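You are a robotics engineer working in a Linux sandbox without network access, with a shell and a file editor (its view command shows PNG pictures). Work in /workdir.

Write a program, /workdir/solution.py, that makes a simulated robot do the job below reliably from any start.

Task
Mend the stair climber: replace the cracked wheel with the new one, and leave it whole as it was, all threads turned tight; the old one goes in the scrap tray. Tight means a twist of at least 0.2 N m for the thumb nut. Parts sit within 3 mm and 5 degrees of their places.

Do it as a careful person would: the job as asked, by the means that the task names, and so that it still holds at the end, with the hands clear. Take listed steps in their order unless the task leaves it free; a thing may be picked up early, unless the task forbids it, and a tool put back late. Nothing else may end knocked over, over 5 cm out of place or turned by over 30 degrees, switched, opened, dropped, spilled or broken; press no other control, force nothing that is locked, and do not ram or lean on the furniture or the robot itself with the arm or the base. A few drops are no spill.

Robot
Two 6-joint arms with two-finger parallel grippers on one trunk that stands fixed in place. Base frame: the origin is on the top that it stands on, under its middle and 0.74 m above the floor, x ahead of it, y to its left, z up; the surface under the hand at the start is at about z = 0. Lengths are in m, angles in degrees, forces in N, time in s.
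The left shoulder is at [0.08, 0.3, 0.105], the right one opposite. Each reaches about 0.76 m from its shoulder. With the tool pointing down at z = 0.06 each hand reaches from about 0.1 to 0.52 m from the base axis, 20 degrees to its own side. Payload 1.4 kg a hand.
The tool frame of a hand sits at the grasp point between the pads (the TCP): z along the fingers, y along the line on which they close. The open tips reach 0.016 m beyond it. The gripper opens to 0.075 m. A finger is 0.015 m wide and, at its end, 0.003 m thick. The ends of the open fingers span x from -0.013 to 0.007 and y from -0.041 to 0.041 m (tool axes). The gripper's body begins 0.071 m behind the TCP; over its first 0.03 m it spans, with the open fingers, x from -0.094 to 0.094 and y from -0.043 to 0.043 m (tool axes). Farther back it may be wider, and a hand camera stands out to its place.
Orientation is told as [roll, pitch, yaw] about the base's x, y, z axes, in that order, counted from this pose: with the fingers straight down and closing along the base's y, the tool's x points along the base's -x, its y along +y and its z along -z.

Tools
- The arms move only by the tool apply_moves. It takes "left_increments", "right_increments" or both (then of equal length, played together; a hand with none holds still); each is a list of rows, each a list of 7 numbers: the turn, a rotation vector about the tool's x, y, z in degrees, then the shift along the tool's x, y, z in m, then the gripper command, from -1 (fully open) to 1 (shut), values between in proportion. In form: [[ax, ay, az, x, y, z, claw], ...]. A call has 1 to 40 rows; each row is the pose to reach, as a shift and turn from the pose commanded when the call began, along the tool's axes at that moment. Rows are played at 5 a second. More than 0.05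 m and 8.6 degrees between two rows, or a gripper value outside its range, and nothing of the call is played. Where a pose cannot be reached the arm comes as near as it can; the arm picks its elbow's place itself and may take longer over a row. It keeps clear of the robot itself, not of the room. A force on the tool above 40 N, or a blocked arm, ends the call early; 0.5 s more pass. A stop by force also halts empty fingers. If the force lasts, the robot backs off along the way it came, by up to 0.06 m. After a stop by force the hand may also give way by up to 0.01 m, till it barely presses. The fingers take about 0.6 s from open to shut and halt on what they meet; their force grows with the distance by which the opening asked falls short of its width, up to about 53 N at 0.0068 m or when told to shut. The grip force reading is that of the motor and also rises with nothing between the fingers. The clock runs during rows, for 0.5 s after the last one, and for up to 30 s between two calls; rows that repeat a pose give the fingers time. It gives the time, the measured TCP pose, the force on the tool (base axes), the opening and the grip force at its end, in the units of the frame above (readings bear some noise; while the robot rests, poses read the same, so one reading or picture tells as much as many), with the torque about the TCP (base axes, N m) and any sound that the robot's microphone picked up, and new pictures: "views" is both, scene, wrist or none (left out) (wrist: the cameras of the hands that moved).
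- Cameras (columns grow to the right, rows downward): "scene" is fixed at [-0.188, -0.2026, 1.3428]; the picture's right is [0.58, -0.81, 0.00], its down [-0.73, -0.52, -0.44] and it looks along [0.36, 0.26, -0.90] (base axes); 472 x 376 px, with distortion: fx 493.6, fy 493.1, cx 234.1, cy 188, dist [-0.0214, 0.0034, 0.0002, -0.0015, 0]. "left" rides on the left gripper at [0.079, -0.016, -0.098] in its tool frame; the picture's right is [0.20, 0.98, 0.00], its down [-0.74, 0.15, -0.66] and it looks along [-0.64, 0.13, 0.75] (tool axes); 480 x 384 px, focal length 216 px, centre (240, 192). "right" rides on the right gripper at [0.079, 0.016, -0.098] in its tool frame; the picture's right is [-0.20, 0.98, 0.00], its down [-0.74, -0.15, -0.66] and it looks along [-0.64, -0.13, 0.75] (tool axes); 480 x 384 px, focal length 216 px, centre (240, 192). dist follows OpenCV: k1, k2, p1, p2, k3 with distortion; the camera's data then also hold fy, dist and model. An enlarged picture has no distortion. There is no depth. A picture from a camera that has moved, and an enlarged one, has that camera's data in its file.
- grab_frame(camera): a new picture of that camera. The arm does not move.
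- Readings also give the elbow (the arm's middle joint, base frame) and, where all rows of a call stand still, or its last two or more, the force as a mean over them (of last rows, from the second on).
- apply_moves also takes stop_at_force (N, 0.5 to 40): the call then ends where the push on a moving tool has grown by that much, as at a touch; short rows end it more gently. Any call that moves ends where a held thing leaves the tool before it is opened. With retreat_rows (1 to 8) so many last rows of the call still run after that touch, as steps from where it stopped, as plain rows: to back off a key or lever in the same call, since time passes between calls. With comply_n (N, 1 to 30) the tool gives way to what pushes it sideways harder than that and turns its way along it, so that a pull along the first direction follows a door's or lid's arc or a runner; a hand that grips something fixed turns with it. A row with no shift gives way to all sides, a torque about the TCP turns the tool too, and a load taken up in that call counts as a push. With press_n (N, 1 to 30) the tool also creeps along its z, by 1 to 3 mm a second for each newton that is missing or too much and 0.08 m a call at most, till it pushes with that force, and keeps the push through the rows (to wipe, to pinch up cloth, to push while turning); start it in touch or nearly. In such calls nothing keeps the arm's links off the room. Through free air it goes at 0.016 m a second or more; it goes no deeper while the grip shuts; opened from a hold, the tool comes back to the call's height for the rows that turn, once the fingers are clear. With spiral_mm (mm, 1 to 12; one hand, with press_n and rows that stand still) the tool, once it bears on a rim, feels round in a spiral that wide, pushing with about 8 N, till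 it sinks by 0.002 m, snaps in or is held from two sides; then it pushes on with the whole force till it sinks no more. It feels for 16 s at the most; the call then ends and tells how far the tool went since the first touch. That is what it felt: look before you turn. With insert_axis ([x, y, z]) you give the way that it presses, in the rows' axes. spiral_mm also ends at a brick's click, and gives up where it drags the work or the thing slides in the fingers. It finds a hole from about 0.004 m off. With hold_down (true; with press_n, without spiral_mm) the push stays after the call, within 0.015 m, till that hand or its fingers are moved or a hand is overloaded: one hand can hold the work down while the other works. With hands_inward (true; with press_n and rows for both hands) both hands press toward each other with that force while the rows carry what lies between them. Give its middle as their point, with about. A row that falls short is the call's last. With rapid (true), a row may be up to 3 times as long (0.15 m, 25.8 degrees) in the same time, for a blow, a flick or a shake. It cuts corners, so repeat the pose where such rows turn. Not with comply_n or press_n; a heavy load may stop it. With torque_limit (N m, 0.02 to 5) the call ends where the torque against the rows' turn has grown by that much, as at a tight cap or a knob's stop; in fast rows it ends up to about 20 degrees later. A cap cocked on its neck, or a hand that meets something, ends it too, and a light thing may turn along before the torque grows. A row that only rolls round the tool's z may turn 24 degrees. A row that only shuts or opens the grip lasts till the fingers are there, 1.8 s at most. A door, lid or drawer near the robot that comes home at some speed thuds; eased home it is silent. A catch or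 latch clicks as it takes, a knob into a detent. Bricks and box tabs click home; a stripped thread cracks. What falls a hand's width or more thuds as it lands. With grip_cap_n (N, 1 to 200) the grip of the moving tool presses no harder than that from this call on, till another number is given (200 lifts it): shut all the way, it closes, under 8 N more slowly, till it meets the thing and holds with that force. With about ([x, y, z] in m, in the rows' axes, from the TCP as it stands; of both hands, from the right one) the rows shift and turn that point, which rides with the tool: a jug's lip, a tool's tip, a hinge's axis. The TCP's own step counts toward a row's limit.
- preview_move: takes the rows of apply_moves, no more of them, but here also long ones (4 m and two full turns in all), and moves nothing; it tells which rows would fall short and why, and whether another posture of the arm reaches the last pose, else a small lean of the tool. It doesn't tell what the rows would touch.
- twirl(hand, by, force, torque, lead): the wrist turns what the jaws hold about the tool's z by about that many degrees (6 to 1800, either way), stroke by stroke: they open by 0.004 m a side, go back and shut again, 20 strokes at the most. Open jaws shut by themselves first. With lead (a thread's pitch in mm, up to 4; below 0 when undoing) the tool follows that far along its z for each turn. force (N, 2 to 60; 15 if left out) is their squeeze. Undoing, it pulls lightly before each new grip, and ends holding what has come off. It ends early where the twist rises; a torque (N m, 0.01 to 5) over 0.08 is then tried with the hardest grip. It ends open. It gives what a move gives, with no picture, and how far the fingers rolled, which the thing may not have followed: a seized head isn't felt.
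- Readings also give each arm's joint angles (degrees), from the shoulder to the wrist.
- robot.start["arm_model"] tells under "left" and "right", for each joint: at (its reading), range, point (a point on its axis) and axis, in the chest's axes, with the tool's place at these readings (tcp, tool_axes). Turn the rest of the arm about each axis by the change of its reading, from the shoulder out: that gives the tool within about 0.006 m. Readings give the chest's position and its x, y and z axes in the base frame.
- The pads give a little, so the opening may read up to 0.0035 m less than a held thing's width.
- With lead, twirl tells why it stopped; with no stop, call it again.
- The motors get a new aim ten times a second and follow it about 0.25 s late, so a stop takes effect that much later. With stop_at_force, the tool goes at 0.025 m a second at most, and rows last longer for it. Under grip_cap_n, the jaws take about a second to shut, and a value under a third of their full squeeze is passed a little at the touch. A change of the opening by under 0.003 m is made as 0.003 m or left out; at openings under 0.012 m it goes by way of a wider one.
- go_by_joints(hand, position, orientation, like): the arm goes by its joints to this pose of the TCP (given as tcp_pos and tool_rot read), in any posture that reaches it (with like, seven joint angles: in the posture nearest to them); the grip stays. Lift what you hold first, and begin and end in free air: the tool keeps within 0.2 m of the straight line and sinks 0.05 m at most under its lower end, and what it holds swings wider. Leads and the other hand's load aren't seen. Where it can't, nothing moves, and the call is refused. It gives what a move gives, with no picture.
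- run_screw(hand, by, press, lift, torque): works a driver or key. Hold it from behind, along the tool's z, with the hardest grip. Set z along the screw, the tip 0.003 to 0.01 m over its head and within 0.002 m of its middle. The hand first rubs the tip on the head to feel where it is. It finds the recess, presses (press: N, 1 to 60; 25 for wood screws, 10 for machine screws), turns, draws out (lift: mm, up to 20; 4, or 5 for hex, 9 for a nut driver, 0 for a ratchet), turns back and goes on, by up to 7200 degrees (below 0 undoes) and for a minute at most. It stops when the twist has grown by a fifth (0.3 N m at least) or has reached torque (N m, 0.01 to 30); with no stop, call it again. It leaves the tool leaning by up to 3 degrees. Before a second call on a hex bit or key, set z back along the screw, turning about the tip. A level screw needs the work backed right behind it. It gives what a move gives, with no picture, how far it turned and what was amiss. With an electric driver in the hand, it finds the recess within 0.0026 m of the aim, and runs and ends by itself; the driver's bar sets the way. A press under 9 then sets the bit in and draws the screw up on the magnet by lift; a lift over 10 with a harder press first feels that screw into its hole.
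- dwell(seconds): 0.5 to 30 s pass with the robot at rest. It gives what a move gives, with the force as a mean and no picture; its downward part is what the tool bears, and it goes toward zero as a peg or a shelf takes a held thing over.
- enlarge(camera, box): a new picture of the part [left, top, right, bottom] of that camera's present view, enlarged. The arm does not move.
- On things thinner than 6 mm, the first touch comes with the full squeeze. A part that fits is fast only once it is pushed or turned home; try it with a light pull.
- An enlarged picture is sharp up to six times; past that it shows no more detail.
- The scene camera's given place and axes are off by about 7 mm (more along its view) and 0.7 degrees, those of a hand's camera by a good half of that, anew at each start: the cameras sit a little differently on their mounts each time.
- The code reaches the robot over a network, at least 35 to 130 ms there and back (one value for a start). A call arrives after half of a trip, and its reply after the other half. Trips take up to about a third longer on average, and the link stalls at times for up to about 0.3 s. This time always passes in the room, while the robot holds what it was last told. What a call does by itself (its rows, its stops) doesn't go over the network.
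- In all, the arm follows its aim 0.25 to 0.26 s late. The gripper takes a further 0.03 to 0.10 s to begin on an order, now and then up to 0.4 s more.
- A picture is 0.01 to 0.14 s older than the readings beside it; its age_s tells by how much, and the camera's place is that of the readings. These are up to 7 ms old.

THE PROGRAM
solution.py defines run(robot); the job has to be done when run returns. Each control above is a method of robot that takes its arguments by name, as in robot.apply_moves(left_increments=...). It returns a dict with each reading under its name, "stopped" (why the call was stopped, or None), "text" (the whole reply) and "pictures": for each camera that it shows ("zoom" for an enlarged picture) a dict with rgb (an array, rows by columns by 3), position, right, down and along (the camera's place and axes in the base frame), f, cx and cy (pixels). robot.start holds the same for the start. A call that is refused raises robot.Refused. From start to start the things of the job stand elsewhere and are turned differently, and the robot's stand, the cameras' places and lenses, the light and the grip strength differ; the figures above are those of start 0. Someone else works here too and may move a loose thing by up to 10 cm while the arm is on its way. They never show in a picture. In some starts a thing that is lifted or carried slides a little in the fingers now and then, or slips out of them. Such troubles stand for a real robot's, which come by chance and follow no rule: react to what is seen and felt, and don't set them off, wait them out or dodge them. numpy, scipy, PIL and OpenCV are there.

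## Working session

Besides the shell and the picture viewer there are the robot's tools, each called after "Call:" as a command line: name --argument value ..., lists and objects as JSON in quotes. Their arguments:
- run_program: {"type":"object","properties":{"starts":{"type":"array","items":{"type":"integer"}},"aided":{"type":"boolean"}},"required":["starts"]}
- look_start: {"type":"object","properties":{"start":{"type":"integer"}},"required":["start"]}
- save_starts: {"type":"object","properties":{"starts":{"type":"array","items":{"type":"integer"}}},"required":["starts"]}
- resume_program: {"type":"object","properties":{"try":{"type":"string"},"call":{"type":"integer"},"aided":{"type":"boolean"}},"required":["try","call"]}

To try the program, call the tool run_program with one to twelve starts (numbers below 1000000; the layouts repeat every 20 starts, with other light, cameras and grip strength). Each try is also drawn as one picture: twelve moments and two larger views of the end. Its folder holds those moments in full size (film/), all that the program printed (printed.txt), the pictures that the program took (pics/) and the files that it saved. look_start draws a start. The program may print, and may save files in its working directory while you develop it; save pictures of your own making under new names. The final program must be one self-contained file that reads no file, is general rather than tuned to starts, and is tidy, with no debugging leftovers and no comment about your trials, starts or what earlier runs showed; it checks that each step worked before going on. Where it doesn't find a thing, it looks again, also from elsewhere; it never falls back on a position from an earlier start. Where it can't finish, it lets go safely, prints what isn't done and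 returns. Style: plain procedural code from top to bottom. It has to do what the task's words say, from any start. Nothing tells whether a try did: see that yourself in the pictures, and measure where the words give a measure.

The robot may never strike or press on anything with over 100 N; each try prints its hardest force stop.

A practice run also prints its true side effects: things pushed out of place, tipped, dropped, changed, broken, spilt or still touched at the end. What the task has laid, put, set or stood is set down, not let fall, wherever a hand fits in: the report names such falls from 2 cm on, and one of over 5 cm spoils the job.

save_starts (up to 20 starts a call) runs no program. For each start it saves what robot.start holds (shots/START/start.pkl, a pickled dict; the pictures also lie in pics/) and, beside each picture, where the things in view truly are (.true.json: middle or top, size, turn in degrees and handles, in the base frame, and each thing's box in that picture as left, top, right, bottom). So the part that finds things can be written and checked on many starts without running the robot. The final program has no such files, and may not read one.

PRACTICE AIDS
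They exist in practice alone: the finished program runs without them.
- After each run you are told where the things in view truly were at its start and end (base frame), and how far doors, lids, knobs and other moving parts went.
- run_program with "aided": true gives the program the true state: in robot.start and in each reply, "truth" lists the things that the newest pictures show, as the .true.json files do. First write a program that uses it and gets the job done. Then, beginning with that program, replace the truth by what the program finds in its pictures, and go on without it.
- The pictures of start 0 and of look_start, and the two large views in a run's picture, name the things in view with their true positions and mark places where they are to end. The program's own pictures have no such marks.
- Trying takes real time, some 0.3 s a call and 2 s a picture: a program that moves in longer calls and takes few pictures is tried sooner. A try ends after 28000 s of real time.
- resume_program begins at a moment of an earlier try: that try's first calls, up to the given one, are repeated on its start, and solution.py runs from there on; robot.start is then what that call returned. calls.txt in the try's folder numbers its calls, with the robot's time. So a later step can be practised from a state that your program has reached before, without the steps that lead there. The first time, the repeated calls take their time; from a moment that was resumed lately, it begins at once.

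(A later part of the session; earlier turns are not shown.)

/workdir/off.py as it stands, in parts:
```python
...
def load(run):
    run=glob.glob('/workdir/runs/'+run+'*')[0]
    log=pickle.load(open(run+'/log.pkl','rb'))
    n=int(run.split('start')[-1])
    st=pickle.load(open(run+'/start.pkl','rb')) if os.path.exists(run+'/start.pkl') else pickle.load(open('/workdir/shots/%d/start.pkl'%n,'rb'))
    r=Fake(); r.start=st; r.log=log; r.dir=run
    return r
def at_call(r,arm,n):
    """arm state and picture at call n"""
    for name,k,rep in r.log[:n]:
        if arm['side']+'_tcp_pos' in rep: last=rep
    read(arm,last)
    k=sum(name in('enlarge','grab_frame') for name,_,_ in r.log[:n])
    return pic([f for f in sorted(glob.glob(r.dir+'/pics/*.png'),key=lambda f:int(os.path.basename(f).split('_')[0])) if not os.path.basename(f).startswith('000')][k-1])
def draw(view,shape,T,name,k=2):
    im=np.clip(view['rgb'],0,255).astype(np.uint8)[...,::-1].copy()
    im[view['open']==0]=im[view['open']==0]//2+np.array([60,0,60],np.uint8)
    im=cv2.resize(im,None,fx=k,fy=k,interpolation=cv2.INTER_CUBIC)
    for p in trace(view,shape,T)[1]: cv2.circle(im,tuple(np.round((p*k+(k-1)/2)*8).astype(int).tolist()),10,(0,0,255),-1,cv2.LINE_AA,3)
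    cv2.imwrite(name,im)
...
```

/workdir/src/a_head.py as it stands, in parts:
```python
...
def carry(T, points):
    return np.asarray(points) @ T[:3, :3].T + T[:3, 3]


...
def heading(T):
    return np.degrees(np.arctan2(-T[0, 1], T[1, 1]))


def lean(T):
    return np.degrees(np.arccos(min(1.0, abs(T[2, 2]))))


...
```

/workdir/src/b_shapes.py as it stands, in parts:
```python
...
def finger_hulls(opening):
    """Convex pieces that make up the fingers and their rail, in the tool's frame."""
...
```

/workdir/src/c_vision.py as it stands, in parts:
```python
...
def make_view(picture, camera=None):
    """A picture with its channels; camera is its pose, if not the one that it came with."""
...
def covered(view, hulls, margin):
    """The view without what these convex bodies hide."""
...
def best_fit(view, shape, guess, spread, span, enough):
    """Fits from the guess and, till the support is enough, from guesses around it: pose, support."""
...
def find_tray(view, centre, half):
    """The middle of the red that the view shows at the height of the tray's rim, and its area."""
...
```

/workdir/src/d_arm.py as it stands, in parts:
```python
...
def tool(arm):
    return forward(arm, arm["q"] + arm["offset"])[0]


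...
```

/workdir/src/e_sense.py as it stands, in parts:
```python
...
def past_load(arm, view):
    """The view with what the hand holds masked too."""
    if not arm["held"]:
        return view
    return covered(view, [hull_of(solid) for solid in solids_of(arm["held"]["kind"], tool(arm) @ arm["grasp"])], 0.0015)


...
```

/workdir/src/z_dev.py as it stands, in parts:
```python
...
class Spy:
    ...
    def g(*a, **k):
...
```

Call:
resume_program --try "017_start4" --call 265 --aided true

```text
start 4: the program ran to its end; ended at 766 s after 127 calls; force stops 0; side effects: sw nut is still touched; picture: runs/019_start4/film.png
truly, at the start (base frame, m): wheel middle [0.275, -0.266, 0.02], turned 58.0 degrees; wheel middle [0.389, -0.09, 0.045], turned -90.0 degrees; wheel middle [0.308, -0.043, 0.045], turned -90.0 degrees; star plate middle [0.348, -0.09, 0.08], turned -90.0 degrees; thumb nut middle [0.389, -0.09, 0.078], turned -90.0 degrees; thumb nut middle [0.308, -0.043, 0.078], turned -90.0 degrees; thumb nut middle [0.308, -0.137, 0.078], turned -90.0 degrees; cracked wheel middle [0.308, -0.137, 0.045], turned -90.0 degrees; scrap tray top [0.33, -0.425, 0.004], turned -90.0 degrees; scrap tray middle [0.33, -0.425, 0.018], turned -90.0 degrees; stock carton middle [0.475, 0.475, 0.025], turned -91.0 degrees; stock carton middle [0.285, 0.475, 0.025], turned -89.0 degrees; leaflet middle [0.59, -0.049, 0.133], turned -76.0 degrees; stock carton middle [0.665, 0.475, 0.025], turned -89.0 degrees; stock carton middle [0.475, -0.655, 0.025], turned -89.0 degrees; stock carton middle [0.285, -0.655, 0.025], turned -91.0 degrees
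truly, at the end (base frame, m): wheel middle [0.308, -0.137, 0.045], turned 84.0 degrees; wheel middle [0.389, -0.09, 0.045], turned -90.0 degrees; wheel middle [0.308, -0.043, 0.045], turned -90.0 degrees; star plate middle [0.348, -0.09, 0.08], turned -90.0 degrees; thumb nut middle [0.389, -0.09, 0.078], turned -72.0 degrees; thumb nut middle [0.373, -0.257, 0.008], turned -110.0 degrees; thumb nut middle [0.238, -0.191, 0.008], turned -58.0 degrees; leaflet middle [0.59, -0.049, 0.133], turned -76.0 degrees; stock carton middle [0.475, 0.475, 0.025], turned -91.0 degrees; stock carton middle [0.285, 0.475, 0.025], turned -89.0 degrees; stock carton middle [0.665, 0.475, 0.025], turned -89.0 degrees; scrap tray middle [0.33, -0.425, 0.018], turned -90.0 degrees
  True off [ 0.06  0.58 -0.34  3.49  1.51 -0.06] | tcp [377.13 -91.95  89.61] yaw 89.8 lean 0.3 w 42.0 F [1.1, 1.1, 1.5] Mz -0.01 
[381 t379]   see nut True | tcp [377.13 -91.95  89.61] yaw 89.8 lean 0.3 w 42.0 F [1.1, 1.1, 1.5] Mz -0.01 
[386 t392]   settle   | tcp [376.85 -92.19 106.57] yaw 89.3 lean 0.3 w 42.0 F [0.7, 0.1, 1.9] Mz 0.02 
[388 t394]       fit 0.65 [ 0.79 -0.34  0.58] [-0.03 -0.1  -0.04]
[388 t394]   align  True off [ 0.12  0.56 -0.17  3.39  1.42 -0.04] | tcp [377.27 -92.09  91.59] yaw 89.3 lean 0.1 w 42.0 F [3.7, 2.6, 1.5] Mz 0.03 
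[388 t394]   see nut True | tcp [377.27 -92.09  91.59] yaw 89.3 lean 0.1 w 42.0 F [3.7, 2.6, 1.5] Mz 0.03 
[388 t394]   straddle nut True | tcp [377.27 -92.09  91.59] yaw 89.3 lean 0.1 w 42.0 F [3.7, 2.6, 1.5] Mz 0.03 
[388 t394] [([0.389, -0.09, 0.078], -69.0, 0)]
   [389 apply_moves] right joints allow a turn about the tool's z of: [120.0, -120.0] | stopped in row 22 (right hand): the held thing left the tool; the commanded pose is now the measured one
[389 t408]   swing  stopped in row 22 (right hand): the held thing left the tool; the commanded pose is now the measured one | tcp [393.42 -83.39  90.33] yaw 30.0 lean 4.5 w 0.0 F [0.2, -0.6, -0.3] Mz -0.02 TRUE [('thumb nut', (0.389, -0.09, 0.078), -71.0, 0)]
[389 t408] limit 1.2 tool [393.42 -83.39  90.33] yaw 30.0 lean 4.5 w 0.0 F [0.2, -0.6, -0.3] M [-0.01, -0.03, -0.02] g 40.9 aim-q [0. 0. 0. 0. 0. 0.] t 757.3
[389 t408] [([0.389, -0.09, 0.078], -71.0, 0)]
['time_s: 757.3', "right joints allow a turn about the tool's z of: [120.0, -120.0]", 'stopped in row 22 (right hand): the held thing left the tool; the commanded pose is now the measured one']
[390 t410]   swing   | tcp [375.7  -93.39  89.79] yaw 89.1 lean 0.8 w 42.5 F [3.3, 2.6, 1.9] Mz -0.01 
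[391 t411]       fit 0.68 [-0.4   0.12  0.18] [-0.04  0.    0.09]
[391 t411]   align  True off [ 0.04  0.58 -0.16  3.34  1.39 -0.04] | tcp [376.1  -93.66  89.61] yaw 89.0 lean 0.8 w 42.5 F [3.3, 2.6, 1.9] Mz -0.01 
[391 t411] [([0.389, -0.09, 0.078], -71.0, 0)]
[392 t421]   swing   | tcp [384.26 -89.74  89.71] yaw 34.2 lean 2.1 w 23.9 F [3.4, 1.6, 0.6] Mz 0.68 TRUE [('thumb nut', (0.389, -0.09, 0.078), -72.0, 0)]
[392 t421] limit 2.0 tool [384.26 -89.74  89.71] yaw 34.2 lean 2.1 w 23.9 F [3.4, 1.6, 0.6] M [0.16, 0.08, 0.68] g 52.0 aim-q [-0.5  -0.98  0.97  1.38  0.02  5.32] t 765.9
[392 t421] [([0.389, -0.09, 0.078], -72.0, 0)]
['time_s: 765.9', "right joints allow a turn about the tool's z of: [110.0, -120.0]"]
```

```bash
cd /workdir && cut -c1-250 runs/019_start4/printed.txt | grep -v "      fit" | sed 's/ F \[[^]]*\] Mz/ Mz/; s/True off [^|]*//' | awk '/>> start_thread/{f=1} f' | grep -v "see nut" | head -150
```

```text
[283 t40] >> start_thread nut
[283 t40] >> line_up 
[284 t50]   travel   | tcp [378.51 -92.72 101.92] yaw 149.4 lean 1.3 w 24.2 Mz -0.02 TRUE [('scrap tray', (0.33, -0.425, 0.018), -90.0, 0), ('thumb nut', (0.389, -0.088, 0.092), -16.0, 1)]
[285 t51]   align  | tcp [377.56 -90.15 101.9 ] yaw 149.7 lean 1.3 w 24.2 Mz -0.02 
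[286 t52]   see_grasp  True g [-1.48 -0.02 18.01] tilt [ 0.58 -0.28] | tcp [377.56 -90.15 101.9 ] yaw 149.7 lean 1.3 w 24.2 Mz -0.02 
[287 t56]   settle   | tcp [377.82 -93.09 100.17] yaw 149.2 lean 0.7 w 24.2 Mz 0.01 
[288 t57]   align  | tcp [379.29 -95.19 100.36] yaw 149.0 lean 0.7 w 24.2 Mz 0.01 
[290 t64]   settle   | tcp [377.72 -93.23 100.56] yaw 149.2 lean 0.6 w 24.2 Mz 0.01 
[291 t65]   align  | tcp [377.56 -93.52 100.41] yaw 149.1 lean 0.6 w 24.2 Mz 0.01 
[292 t68]   settle   | tcp [377.82 -92.54 101.16] yaw 149.3 lean 0.7 w 24.2 Mz -0.01 
[293 t69]   align  | tcp [377.92 -92.45 101.33] yaw 149.4 lean 0.8 w 24.2 Mz -0.01 
[293 t69]   line_up   | tcp [377.92 -92.45 101.33] yaw 149.4 lean 0.8 w 24.2 Mz -0.01 TRUE [('thumb nut', (0.389, -0.09, 0.091), -17.0, 0)]
[294 t72]   lower  3.32 | tcp [377.88 -92.76  94.35] yaw 149.4 lean 0.6 w 24.2 Mz 0.02 TRUE [('thumb nut', (0.389, -0.09, 0.084), -17.0, 0)]
[295 t73]   align  | tcp [377.74 -92.42  94.57] yaw 149.4 lean 0.7 w 24.2 Mz 0.02 
[296 t82]   swing   | tcp [375.99 -90.37  94.05] yaw -81.5 lean 0.7 w 24.2 Mz 0.05 TRUE [('thumb nut', (0.389, -0.09, 0.084), 113.0, 0)]
[299 t87]   let_go   | tcp [375.77 -91.07  94.18] yaw -81.7 lean 0.6 w 42.3 Mz 0.03 
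[300 t90]   swing   | tcp [378.31 -93.99  94.39] yaw 148.8 lean 0.8 w 42.3 Mz -0.05 TRUE [('thumb nut', (0.389, -0.09, 0.084), 118.0, 0)]
[301 t91]   align  | tcp [377.27 -92.34  93.06] yaw 149.2 lean 0.9 w 42.3 Mz -0.05 
[303 t94]   travel   | tcp [377.17 -90.72 116.93] yaw 149.5 lean 0.2 w 42.3 Mz -0.01 
[304 t95]   align  | tcp [376.9  -90.66 117.06] yaw 149.4 lean 0.1 w 42.3 Mz -0.01 
[306 t98]   align  | tcp [377.35 -92.29  96.65] yaw 149.3 lean 0.1 w 42.3 Mz -0.02 
[306 t98]   straddle nut True | tcp [377.35 -92.29  96.65] yaw 149.3 lean 0.1 w 42.3 Mz -0.02 
[307 t98]   nut_height nut 5.28 | tcp [377.35 -92.29  96.65] yaw 149.3 lean 0.1 w 42.3 Mz -0.02 
[307 t98] height 0.005280149504352696 0.005355555555555556 [([0.389, -0.09, 0.084], 118.0, 0)]
[308 t106]   swing   | tcp [375.34 -89.84  96.24] yaw -80.6 lean 0.4 w 24.8 Mz 0.07 TRUE [('thumb nut', (0.389, -0.09, 0.083), -113.0, 0)]
[308 t106] stroke tool [375.34 -89.84  96.24] yaw -80.6 lean 0.4 w 24.8 F [-0.5, 0.5, 1.1] M [0.09, -0.54, 0.07] g 52.1 aim-q [-0.   -0.93  1.01 -0.63 -0.38  2.22] t 581.4
[308 t106] [([0.389, -0.09, 0.083], -113.0, 0)]
[309 t110]   swing   | tcp [377.97 -93.48  94.25] yaw 149.2 lean 0.6 w 42.8 Mz -0.04 TRUE [('thumb nut', (0.389, -0.09, 0.083), -110.0, 0)]
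[310 t111]   align  | tcp [377.81 -93.43  93.02] yaw 149.4 lean 0.7 w 42.8 Mz -0.04 
[311 t111]   nut_height nut 4.53 | tcp [377.81 -93.43  93.02] yaw 149.4 lean 0.7 w 42.8 Mz -0.04 
[311 t111] height 0.0045322862048886164 0.004711111111111112 [([0.389, -0.09, 0.083], -110.0, 0)]
[312 t120]   swing   | tcp [375.04 -89.2   91.98] yaw -80.6 lean 0.8 w 24.3 Mz 0.05 TRUE [('thumb nut', (0.389, -0.09, 0.083), 21.0, 0)]
[312 t120] stroke tool [375.04 -89.2   91.98] yaw -80.6 lean 0.8 w 24.3 F [0.7, 1.2, -0.6] M [0.17, -0.44, 0.05] g 51.9 aim-q [-0.1  -1.42  0.93 -0.75  0.03  2.17] t 589.6
[312 t120] [([0.389, -0.09, 0.083], 21.0, 0)]
[313 t124]   swing   | tcp [377.52 -93.43  95.06] yaw 149.2 lean 0.5 w 42.3 Mz 0.01 TRUE [('thumb nut', (0.389, -0.09, 0.083), 36.0, 0)]
[314 t125]   align  | tcp [377.46 -93.33  95.11] yaw 149.2 lean 0.5 w 42.3 Mz 0.01 
[315 t125]   nut_height nut 3.94 | tcp [377.46 -93.33  95.11] yaw 149.2 lean 0.5 w 42.3 Mz 0.01 
[315 t125] height 0.003941863259950107 0.004066666666666668 [([0.389, -0.09, 0.083], 36.0, 0)]
[316 t133]   swing   | tcp [375.31 -89.75  93.67] yaw -80.6 lean 0.8 w 24.6 Mz 0.03 TRUE [('thumb nut', (0.389, -0.09, 0.082), 167.0, 0)]
[316 t133] stroke tool [375.31 -89.75  93.67] yaw -80.6 lean 0.8 w 24.6 F [0.7, 1.3, 0.9] M [0.01, -0.48, 0.03] g 52.0 aim-q [-0.18 -0.85  0.69 -0.53 -0.23  2.08] t 597.9
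[316 t133] [([0.389, -0.09, 0.082], 167.0, 0)]
[317 t137]   swing   | tcp [378.43 -94.01  93.88] yaw 149.2 lean 0.5 w 42.6 Mz -0.03 
[318 t138]   align  | tcp [378.41 -94.28  94.03] yaw 149.0 lean 0.5 w 42.6 Mz -0.03 
[319 t139]   nut_height nut 3.33 | tcp [378.41 -94.28  94.03] yaw 149.0 lean 0.5 w 42.6 Mz -0.03 
[319 t139] height 0.0033267183598461175 0.0034222222222222236 [([0.389, -0.09, 0.082], 167.0, 0)]
[320 t145]   swing   | tcp [375.09 -88.36  93.  ] yaw -80.8 lean 0.6 w 24.4 Mz 0.03 TRUE [('thumb nut', (0.389, -0.09, 0.081), -64.0, 0)]
[320 t145] stroke tool [375.09 -88.36  93.  ] yaw -80.8 lean 0.6 w 24.4 F [0.9, 2.3, 0.2] M [0.08, -0.42, 0.03] g 52.0 aim-q [-0.11 -1.03  0.9  -0.85  0.    1.93] t 606.1
[320 t145] [([0.389, -0.09, 0.081], -64.0, 0)]
[321 t149]   swing   | tcp [377.64 -93.9   94.45] yaw 149.2 lean 0.5 w 42.3 Mz 0.0 TRUE [('thumb nut', (0.389, -0.09, 0.081), -63.0, 0)]
[322 t150]   align  | tcp [377.64 -93.66  94.21] yaw 149.2 lean 0.5 w 42.3 Mz 0.0 
[323 t151]   nut_height nut 2.67 | tcp [377.64 -93.66  94.21] yaw 149.2 lean 0.5 w 42.3 Mz 0.0 
[323 t151] height 0.0026694071121673713 0.002777777777777779 [([0.389, -0.09, 0.081], -63.0, 0)]
[324 t157]   swing   | tcp [375.43 -89.27  92.76] yaw -80.6 lean 0.5 w 24.8 Mz 0.07 TRUE [('thumb nut', (0.389, -0.09, 0.081), 67.0, 0)]
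[324 t157] stroke tool [375.43 -89.27  92.76] yaw -80.6 lean 0.5 w 24.8 F [1.0, 0.6, 1.3] M [0.11, -0.56, 0.07] g 52.3 aim-q [-0.05 -1.03  0.98 -0.82  0.1   2.17] t 614.3
[324 t157] [([0.389, -0.09, 0.081], 67.0, 0)]
[325 t161]   swing   | tcp [378.13 -93.47  92.9 ] yaw 149.0 lean 0.6 w 42.8 Mz -0.04 TRUE [('thumb nut', (0.389, -0.09, 0.081), 68.0, 0)]
[326 t162]   align  | tcp [378.13 -93.39  93.04] yaw 149.0 lean 0.5 w 42.8 Mz -0.04 
[327 t162]   nut_height nut 2.01 | tcp [378.13 -93.39  93.04] yaw 149.0 lean 0.5 w 42.8 Mz -0.04 
[327 t162] height 0.0020109396602686624 0.0021333333333333347 [([0.389, -0.09, 0.081], 68.0, 0)]
[328 t174]   swing   | tcp [375.12 -88.73  91.97] yaw -80.7 lean 0.5 w 24.4 Mz 0.07 TRUE [('thumb nut', (0.389, -0.09, 0.08), -161.0, 0)]
[328 t174] stroke tool [375.12 -88.73  91.97] yaw -80.7 lean 0.5 w 24.4 F [0.0, 1.5, 0.1] M [0.12, -0.47, 0.07] g 51.9 aim-q [-0.06 -1.21  1.19 -0.98  0.16  2.08] t 622.9
[328 t174] [([0.389, -0.09, 0.08], -161.0, 0)]
[329 t179]   swing   | tcp [378.32 -93.39  92.63] yaw 149.2 lean 0.5 w 42.5 Mz -0.03 TRUE [('thumb nut', (0.389, -0.09, 0.08), -147.0, 0)]
[330 t179]   align  | tcp [378.19 -93.59  92.65] yaw 149.2 lean 0.5 w 42.5 Mz -0.03 
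[331 t180]   nut_height nut 1.45 | tcp [378.19 -93.59  92.65] yaw 149.2 lean 0.5 w 42.5 Mz -0.03 
[331 t180] height 0.0014526963550761246 0.0014888888888888903 [([0.389, -0.09, 0.08], -147.0, 0)]
[331 t180] CHECKPOINT low call 331
[333 t215]   swing   | tcp [374.85 -87.9   91.65] yaw -81.5 lean 0.4 w 24.8 Mz 0.1 TRUE [('thumb nut', (0.389, -0.09, 0.079), -18.0, 0)]
[333 t215] stroke tool [374.85 -87.9   91.65] yaw -81.5 lean 0.4 w 24.8 F [3.7, 1.8, 1.0] M [-0.08, 0.28, 0.1] g 52.5 aim-q [-0.18 -0.99  0.95 -0.87  0.2   1.19] t 638.8
[333 t215] [([0.389, -0.09, 0.079], -18.0, 0)]
[334 t221]   swing   | tcp [377.2  -92.82  91.94] yaw 149.2 lean 0.3 w 42.8 Mz 0.01 TRUE [('thumb nut', (0.389, -0.09, 0.079), -11.0, 0)]
[335 t222]   align  | tcp [377.25 -92.67  91.95] yaw 149.3 lean 0.3 w 42.8 Mz 0.01 
[336 t222]   nut_height nut 0.75 | tcp [377.25 -92.67  91.95] yaw 149.3 lean 0.3 w 42.8 Mz 0.01 
[336 t222] height 0.0007483429141903336 0.0008444444444444458 [([0.389, -0.09, 0.079], -11.0, 0)]
[338 t254]   swing   | tcp [375.07 -89.72  90.95] yaw -81.2 lean 0.3 w 24.4 Mz 0.05 TRUE [('thumb nut', (0.389, -0.09, 0.079), 117.0, 0)]
[338 t254] stroke tool [375.07 -89.72  90.95] yaw -81.2 lean 0.3 w 24.4 F [1.3, 1.7, 0.5] M [-0.02, -0.29, 0.05] g 51.9 aim-q [ 0.03 -1.16  1.13 -0.99  0.44  1.67] t 655.0
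[338 t254] [([0.389, -0.09, 0.079], 117.0, 0)]
[339 t260]   swing   | tcp [377.85 -93.65  91.5 ] yaw 149.1 lean 0.6 w 42.4 Mz -0.01 TRUE [('thumb nut', (0.389, -0.09, 0.079), 129.0, 0)]
[340 t261]   align  | tcp [377.91 -93.68  91.49] yaw 149.0 lean 0.6 w 42.4 Mz -0.01 
[341 t262]   nut_height nut 0.09 | tcp [377.91 -93.68  91.49] yaw 149.0 lean 0.6 w 42.4 Mz -0.01 
[341 t262] height 8.963878062406838e-05 0.0002000000000000014 [([0.389, -0.09, 0.079], 129.0, 0)]
   [342 apply_moves] right joints allow a turn about the tool's z of: [70.0, -170.0] | stopped in row 31 (right hand): the torque grew by the amount asked; the commanded pose is now the measured one
[342 t291]   swing  stopped in row 31 (right hand): the torque grew by the amount asked; the commanded pose is now the measured one | tcp [373.58 -91.25  89.99] yaw -21.2 lean 0.3 w 24.3 Mz -0.26 TRUE [('thumb nut', (0.389, -0.09
[342 t291] stroke tool [373.58 -91.25  89.99] yaw -21.2 lean 0.3 w 24.3 F [-2.3, -1.1, -0.1] M [-0.07, 0.02, -0.26] g 52.0 aim-q [0. 0. 0. 0. 0. 0.] t 669.5
[342 t291] [([0.389, -0.09, 0.078], -39.0, 0)]
time_s: 669.5
left_tcp_pos: [0.3981, 0.2943, 0.1162]
left_tool_rot: [-0.8, 0.1, 0.3]
left_force: [-0.9, 0.5, 0.0]
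left_moment: [0.0, 0.03, 0.01]
left_width: 0.075
left_grasp_force: 0.0
left_joint angles: [0.5, 24.7, 0.0, 76.4, 78.9, 89.2, 0.8]
left_elbow: [0.19, 0.2991, 0.3451]
right_tcp_pos: [0.3852, -0.0832, 0.0922]
right_tool_rot: [3.3, -1.3, -21.6]
right_force: [-2.3, -1.1, -0.1]
right_moment: [-0.07, 0.02, -0.26]
right_width: 0.0243
right_grasp_force: 52.0
right_joint angles: [28.3, 29.9, 0.0, 74.1, 72.8, 88.9, 49.9]
right_elbow: [0.1929, -0.228, 0.3341]
right joints allow a turn about the tool's z of: [70.0, -170.0]
chest position: [-0.0, -0.0001, 0.1052]
chest axes: [[1.0, 0.0, 0.0], [0.0, 1.0, 0.0], [0.0, 0.0, 1.0]]
stopped in row 31 (right hand): the torque grew by the amount asked; the commanded pose is now the measured one
[343 t293]   swing   | tcp [376.95 -92.52  88.54] yaw 90.9 lean 0.8 w 42.3 Mz -0.04 
[344 t294]   align  | tcp [378.23 -94.24  88.22] yaw 90.6 lean 1.0 w 42.3 Mz -0.04 
[344 t294] [([0.389, -0.09, 0.078], -39.0, 0)]
   [345 apply_moves] right joints allow a turn about the tool's z of: [180.0, -60.0] | stopped in row 5 (right hand): the torque grew by the amount asked; the commanded pose is now the measured one
[345 t297]   swing  stopped in row 5 (right hand): the torque grew by the amount asked; the commanded pose is now the measured one | tcp [377.44 -95.9   87.47] yaw 88.6 lean 1.1 w 24.4 Mz -0.17 TRUE [('thumb nut', (0.389, -0.09, 0
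[345 t297] limit 0.3 tool [377.44 -95.9   87.47] yaw 88.6 lean 1.1 w 24.4 F [-0.6, 1.8, -0.1] M [-0.22, -0.46, -0.17] g 51.5 aim-q [0. 0. 0. 0. 0. 0.] t 674.0
[345 t297] [([0.389, -0.09, 0.078], -41.0, 0)]
['time_s: 674.0', "right joints allow a turn about the tool's z of: [180.0, -60.0]", 'stopped in row 5 (right hand): the torque grew by the amount asked; the commanded pose is now the measured one']
[346 t300]   swing   | tcp [376.66 -92.98  87.82] yaw 90.7 lean 1.0 w 42.5 Mz -0.04 
[347 t301]   align  | tcp [376.75 -93.22  87.42] yaw 90.6 lean 0.9 w 42.5 Mz -0.04 
[349 t306]   travel   | tcp [377.01 -93.09 110.55] yaw 91.0 lean 0.7 w 42.5 Mz 0.01 
[350 t307]   align  | tcp [376.93 -93.1  110.74] yaw 91.1 lean 0.7 w 42.5 Mz 0.01 
[352 t309]   align  | tcp [377.08 -92.4   89.07] yaw 90.3 lean 0.7 w 42.5 Mz 0.05 
[357 t320]   settle   | tcp [375.68 -91.25 107.41] yaw 89.4 lean 0.4 w 42.5 Mz 0.04 
[359 t323]   align  | tcp [376.47 -91.51  88.36] yaw 89.3 lean 0.5 w 42.5 Mz -0.01 
[363 t332]   settle   | tcp [376.87 -92.11 110.14] yaw 89.2 lean 0.1 w 42.5 Mz -0.05 
[365 t335]   align  | tcp [378.18 -93.8   90.82] yaw 89.0 lean 0.0 w 42.5 Mz -0.01 
[365 t335]   straddle nut True | tcp [378.18 -93.8   90.82] yaw 89.0 lean 0.0 w 42.5 Mz -0.01 
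[365 t335] [([0.389, -0.09, 0.078], -41.0, 0)]
   [366 apply_moves] right joints allow a turn about the tool's z of: [170.0, -70.0] | stopped in row 5 (right hand): the torque grew by the amount asked; the commanded pose is now the measured one
[366 t338]   swing  stopped in row 5 (right hand): the torque grew by the amount asked; the commanded pose is now the measured one | tcp [377.41 -94.95  90.96] yaw 85.0 lean 0.7 w 24.4 Mz -0.19 TRUE [('thumb nut', (0.389, -0.09, 0.0
[366 t338] limit 0.5 tool [377.41 -94.95  90.96] yaw 85.0 lean 0.7 w 24.4 F [0.7, 1.5, 1.9] M [-0.05, 0.23, -0.19] g 52.0 aim-q [0. 0. 0. 0. 0. 0.] t 710.2
[366 t338] [([0.389, -0.09, 0.078], -45.0, 0)]
['time_s: 710.2', "right joints allow a turn about the tool's z of: [170.0, -70.0]", 'stopped in row 5 (right hand): the torque grew by the amount asked; the commanded pose is now the measured one']
[367 t340]   swing   | tcp [376.05 -93.45  88.31] yaw 90.4 lean 0.5 w 42.5 Mz 0.0 TRUE [('star plate', (0.348, -0.09, 0.079), -90.0, 0)]
[368 t341]   align  | tcp [376.32 -94.23  87.44] yaw 90.2 lean 0.5 w 42.5 Mz 0.0 
[370 t346]   travel   | tcp [375.8  -92.26 111.62] yaw 90.6 lean 0.3 w 42.5 Mz 0.01 
[371 t347]   align  | tcp [375.94 -92.11 111.82] yaw 90.7 lean 0.2 w 42.5 Mz 0.01 
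[373 t350]   align  | tcp [374.39 -93.15  89.77] yaw 90.3 lean 0.7 w 42.5 Mz 0.03 
[373 t350]   straddle nut True | tcp [374.39 -93.15  89.77] yaw 90.3 lean 0.7 w 42.5 Mz 0.03 
[373 t350] [([0.389, -0.09, 0.078], -45.0, 0)]
[374 t367]   swing   | tcp [378.8  -91.12  89.72] yaw 35.4 lean 0.9 w 24.1 Mz 0.8 TRUE [('thumb nut', (0.389, -0.09, 0.078), -69.0, 0)]
[374 t367] limit 0.8 tool [378.8  -91.12  89.72] yaw 35.4 lean 0.9 w 24.1 F [-1.6, -1.9, -1.2] M [-0.04, 0.18, 0.8] g 52.3 aim-q [-0.64  1.05 -1.18  1.77 -0.6   6.37] t 726.9
[374 t367] [([0.389, -0.09, 0.078], -69.0, 0)]
['time_s: 726.9', "right joints allow a turn about the tool's z of: [110.0, -120.0]"]
[375 t370]   swing   | tcp [374.57 -93.63  88.42] yaw 89.5 lean 0.8 w 42.1 Mz -0.04 
[376 t371]   align  | tcp [375.32 -94.9   87.42] yaw 89.3 lean 0.9 w 42.1 Mz -0.04 
[378 t375]   travel   | tcp [376.67 -93.69 112.35] yaw 89.7 lean 0.2 w 42.0 Mz 0.05 
[379 t376]   align  | tcp [376.64 -93.59 112.64] yaw 89.7 lean 0.3 w 42.0 Mz 0.05 
[381 t379]   align  | tcp [377.13 -91.95  89.61] yaw 89.8 lean 0.3 w 42.0 Mz -0.01 
[386 t392]   settle   | tcp [376.85 -92.19 106.57] yaw 89.3 lean 0.3 w 42.0 Mz 0.02 
[388 t394]   align  | tcp [377.27 -92.09  91.59] yaw 89.3 lean 0.1 w 42.0 Mz 0.03 
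[388 t394]   straddle nut True | tcp [377.27 -92.09  91.59] yaw 89.3 lean 0.1 w 42.0 Mz 0.03 
[388 t394] [([0.389, -0.09, 0.078], -69.0, 0)]
```

```bash
cd /workdir && ls runs/017_start4/pics | sed -n '1,400p' | grep -c png; cat > t2.py <<'P'
from off import *
r=load('017_start4'); n,st=pickle.load(open(r.dir+'/ck_cracked.pkl','rb')); job,arm=st['job'],st['arm']
p=at_call(r,arm,208); v=make_view(p,tool(arm)@arm['mount'])
v=past_load(arm,covered(v,[carry(tool(arm),h) for h in finger_hulls(arm['opening'])],0.0012))
print(job['tray'][:3,3],heading(job['tray'])); g,a=find_tray(v,job['tray'][:2,3],0.2); print(g[:3,3],heading(g),a)
for guess in (job['tray'],g):
    T,s=best_fit(v,tray_outline,guess,[0.012]*3+[2,2,8],0.03,0.75); print(T[:3,3]*1000,heading(T),lean(T),s)
draw(v,tray_outline,T,'tmp/m.png',2)
P
python3 t2.py
```

```text
94
[ 0.31 -0.43  0.  ] 90.0
[ 0.32 -0.43  0.  ] 90.0 0.011043
[ 314.91 -430.72    0.35] 90.60636474243701 1.021789161926766 1.0
[ 314.92 -430.73    0.34] 90.60662101664096 1.0232908204793074 1.0
```

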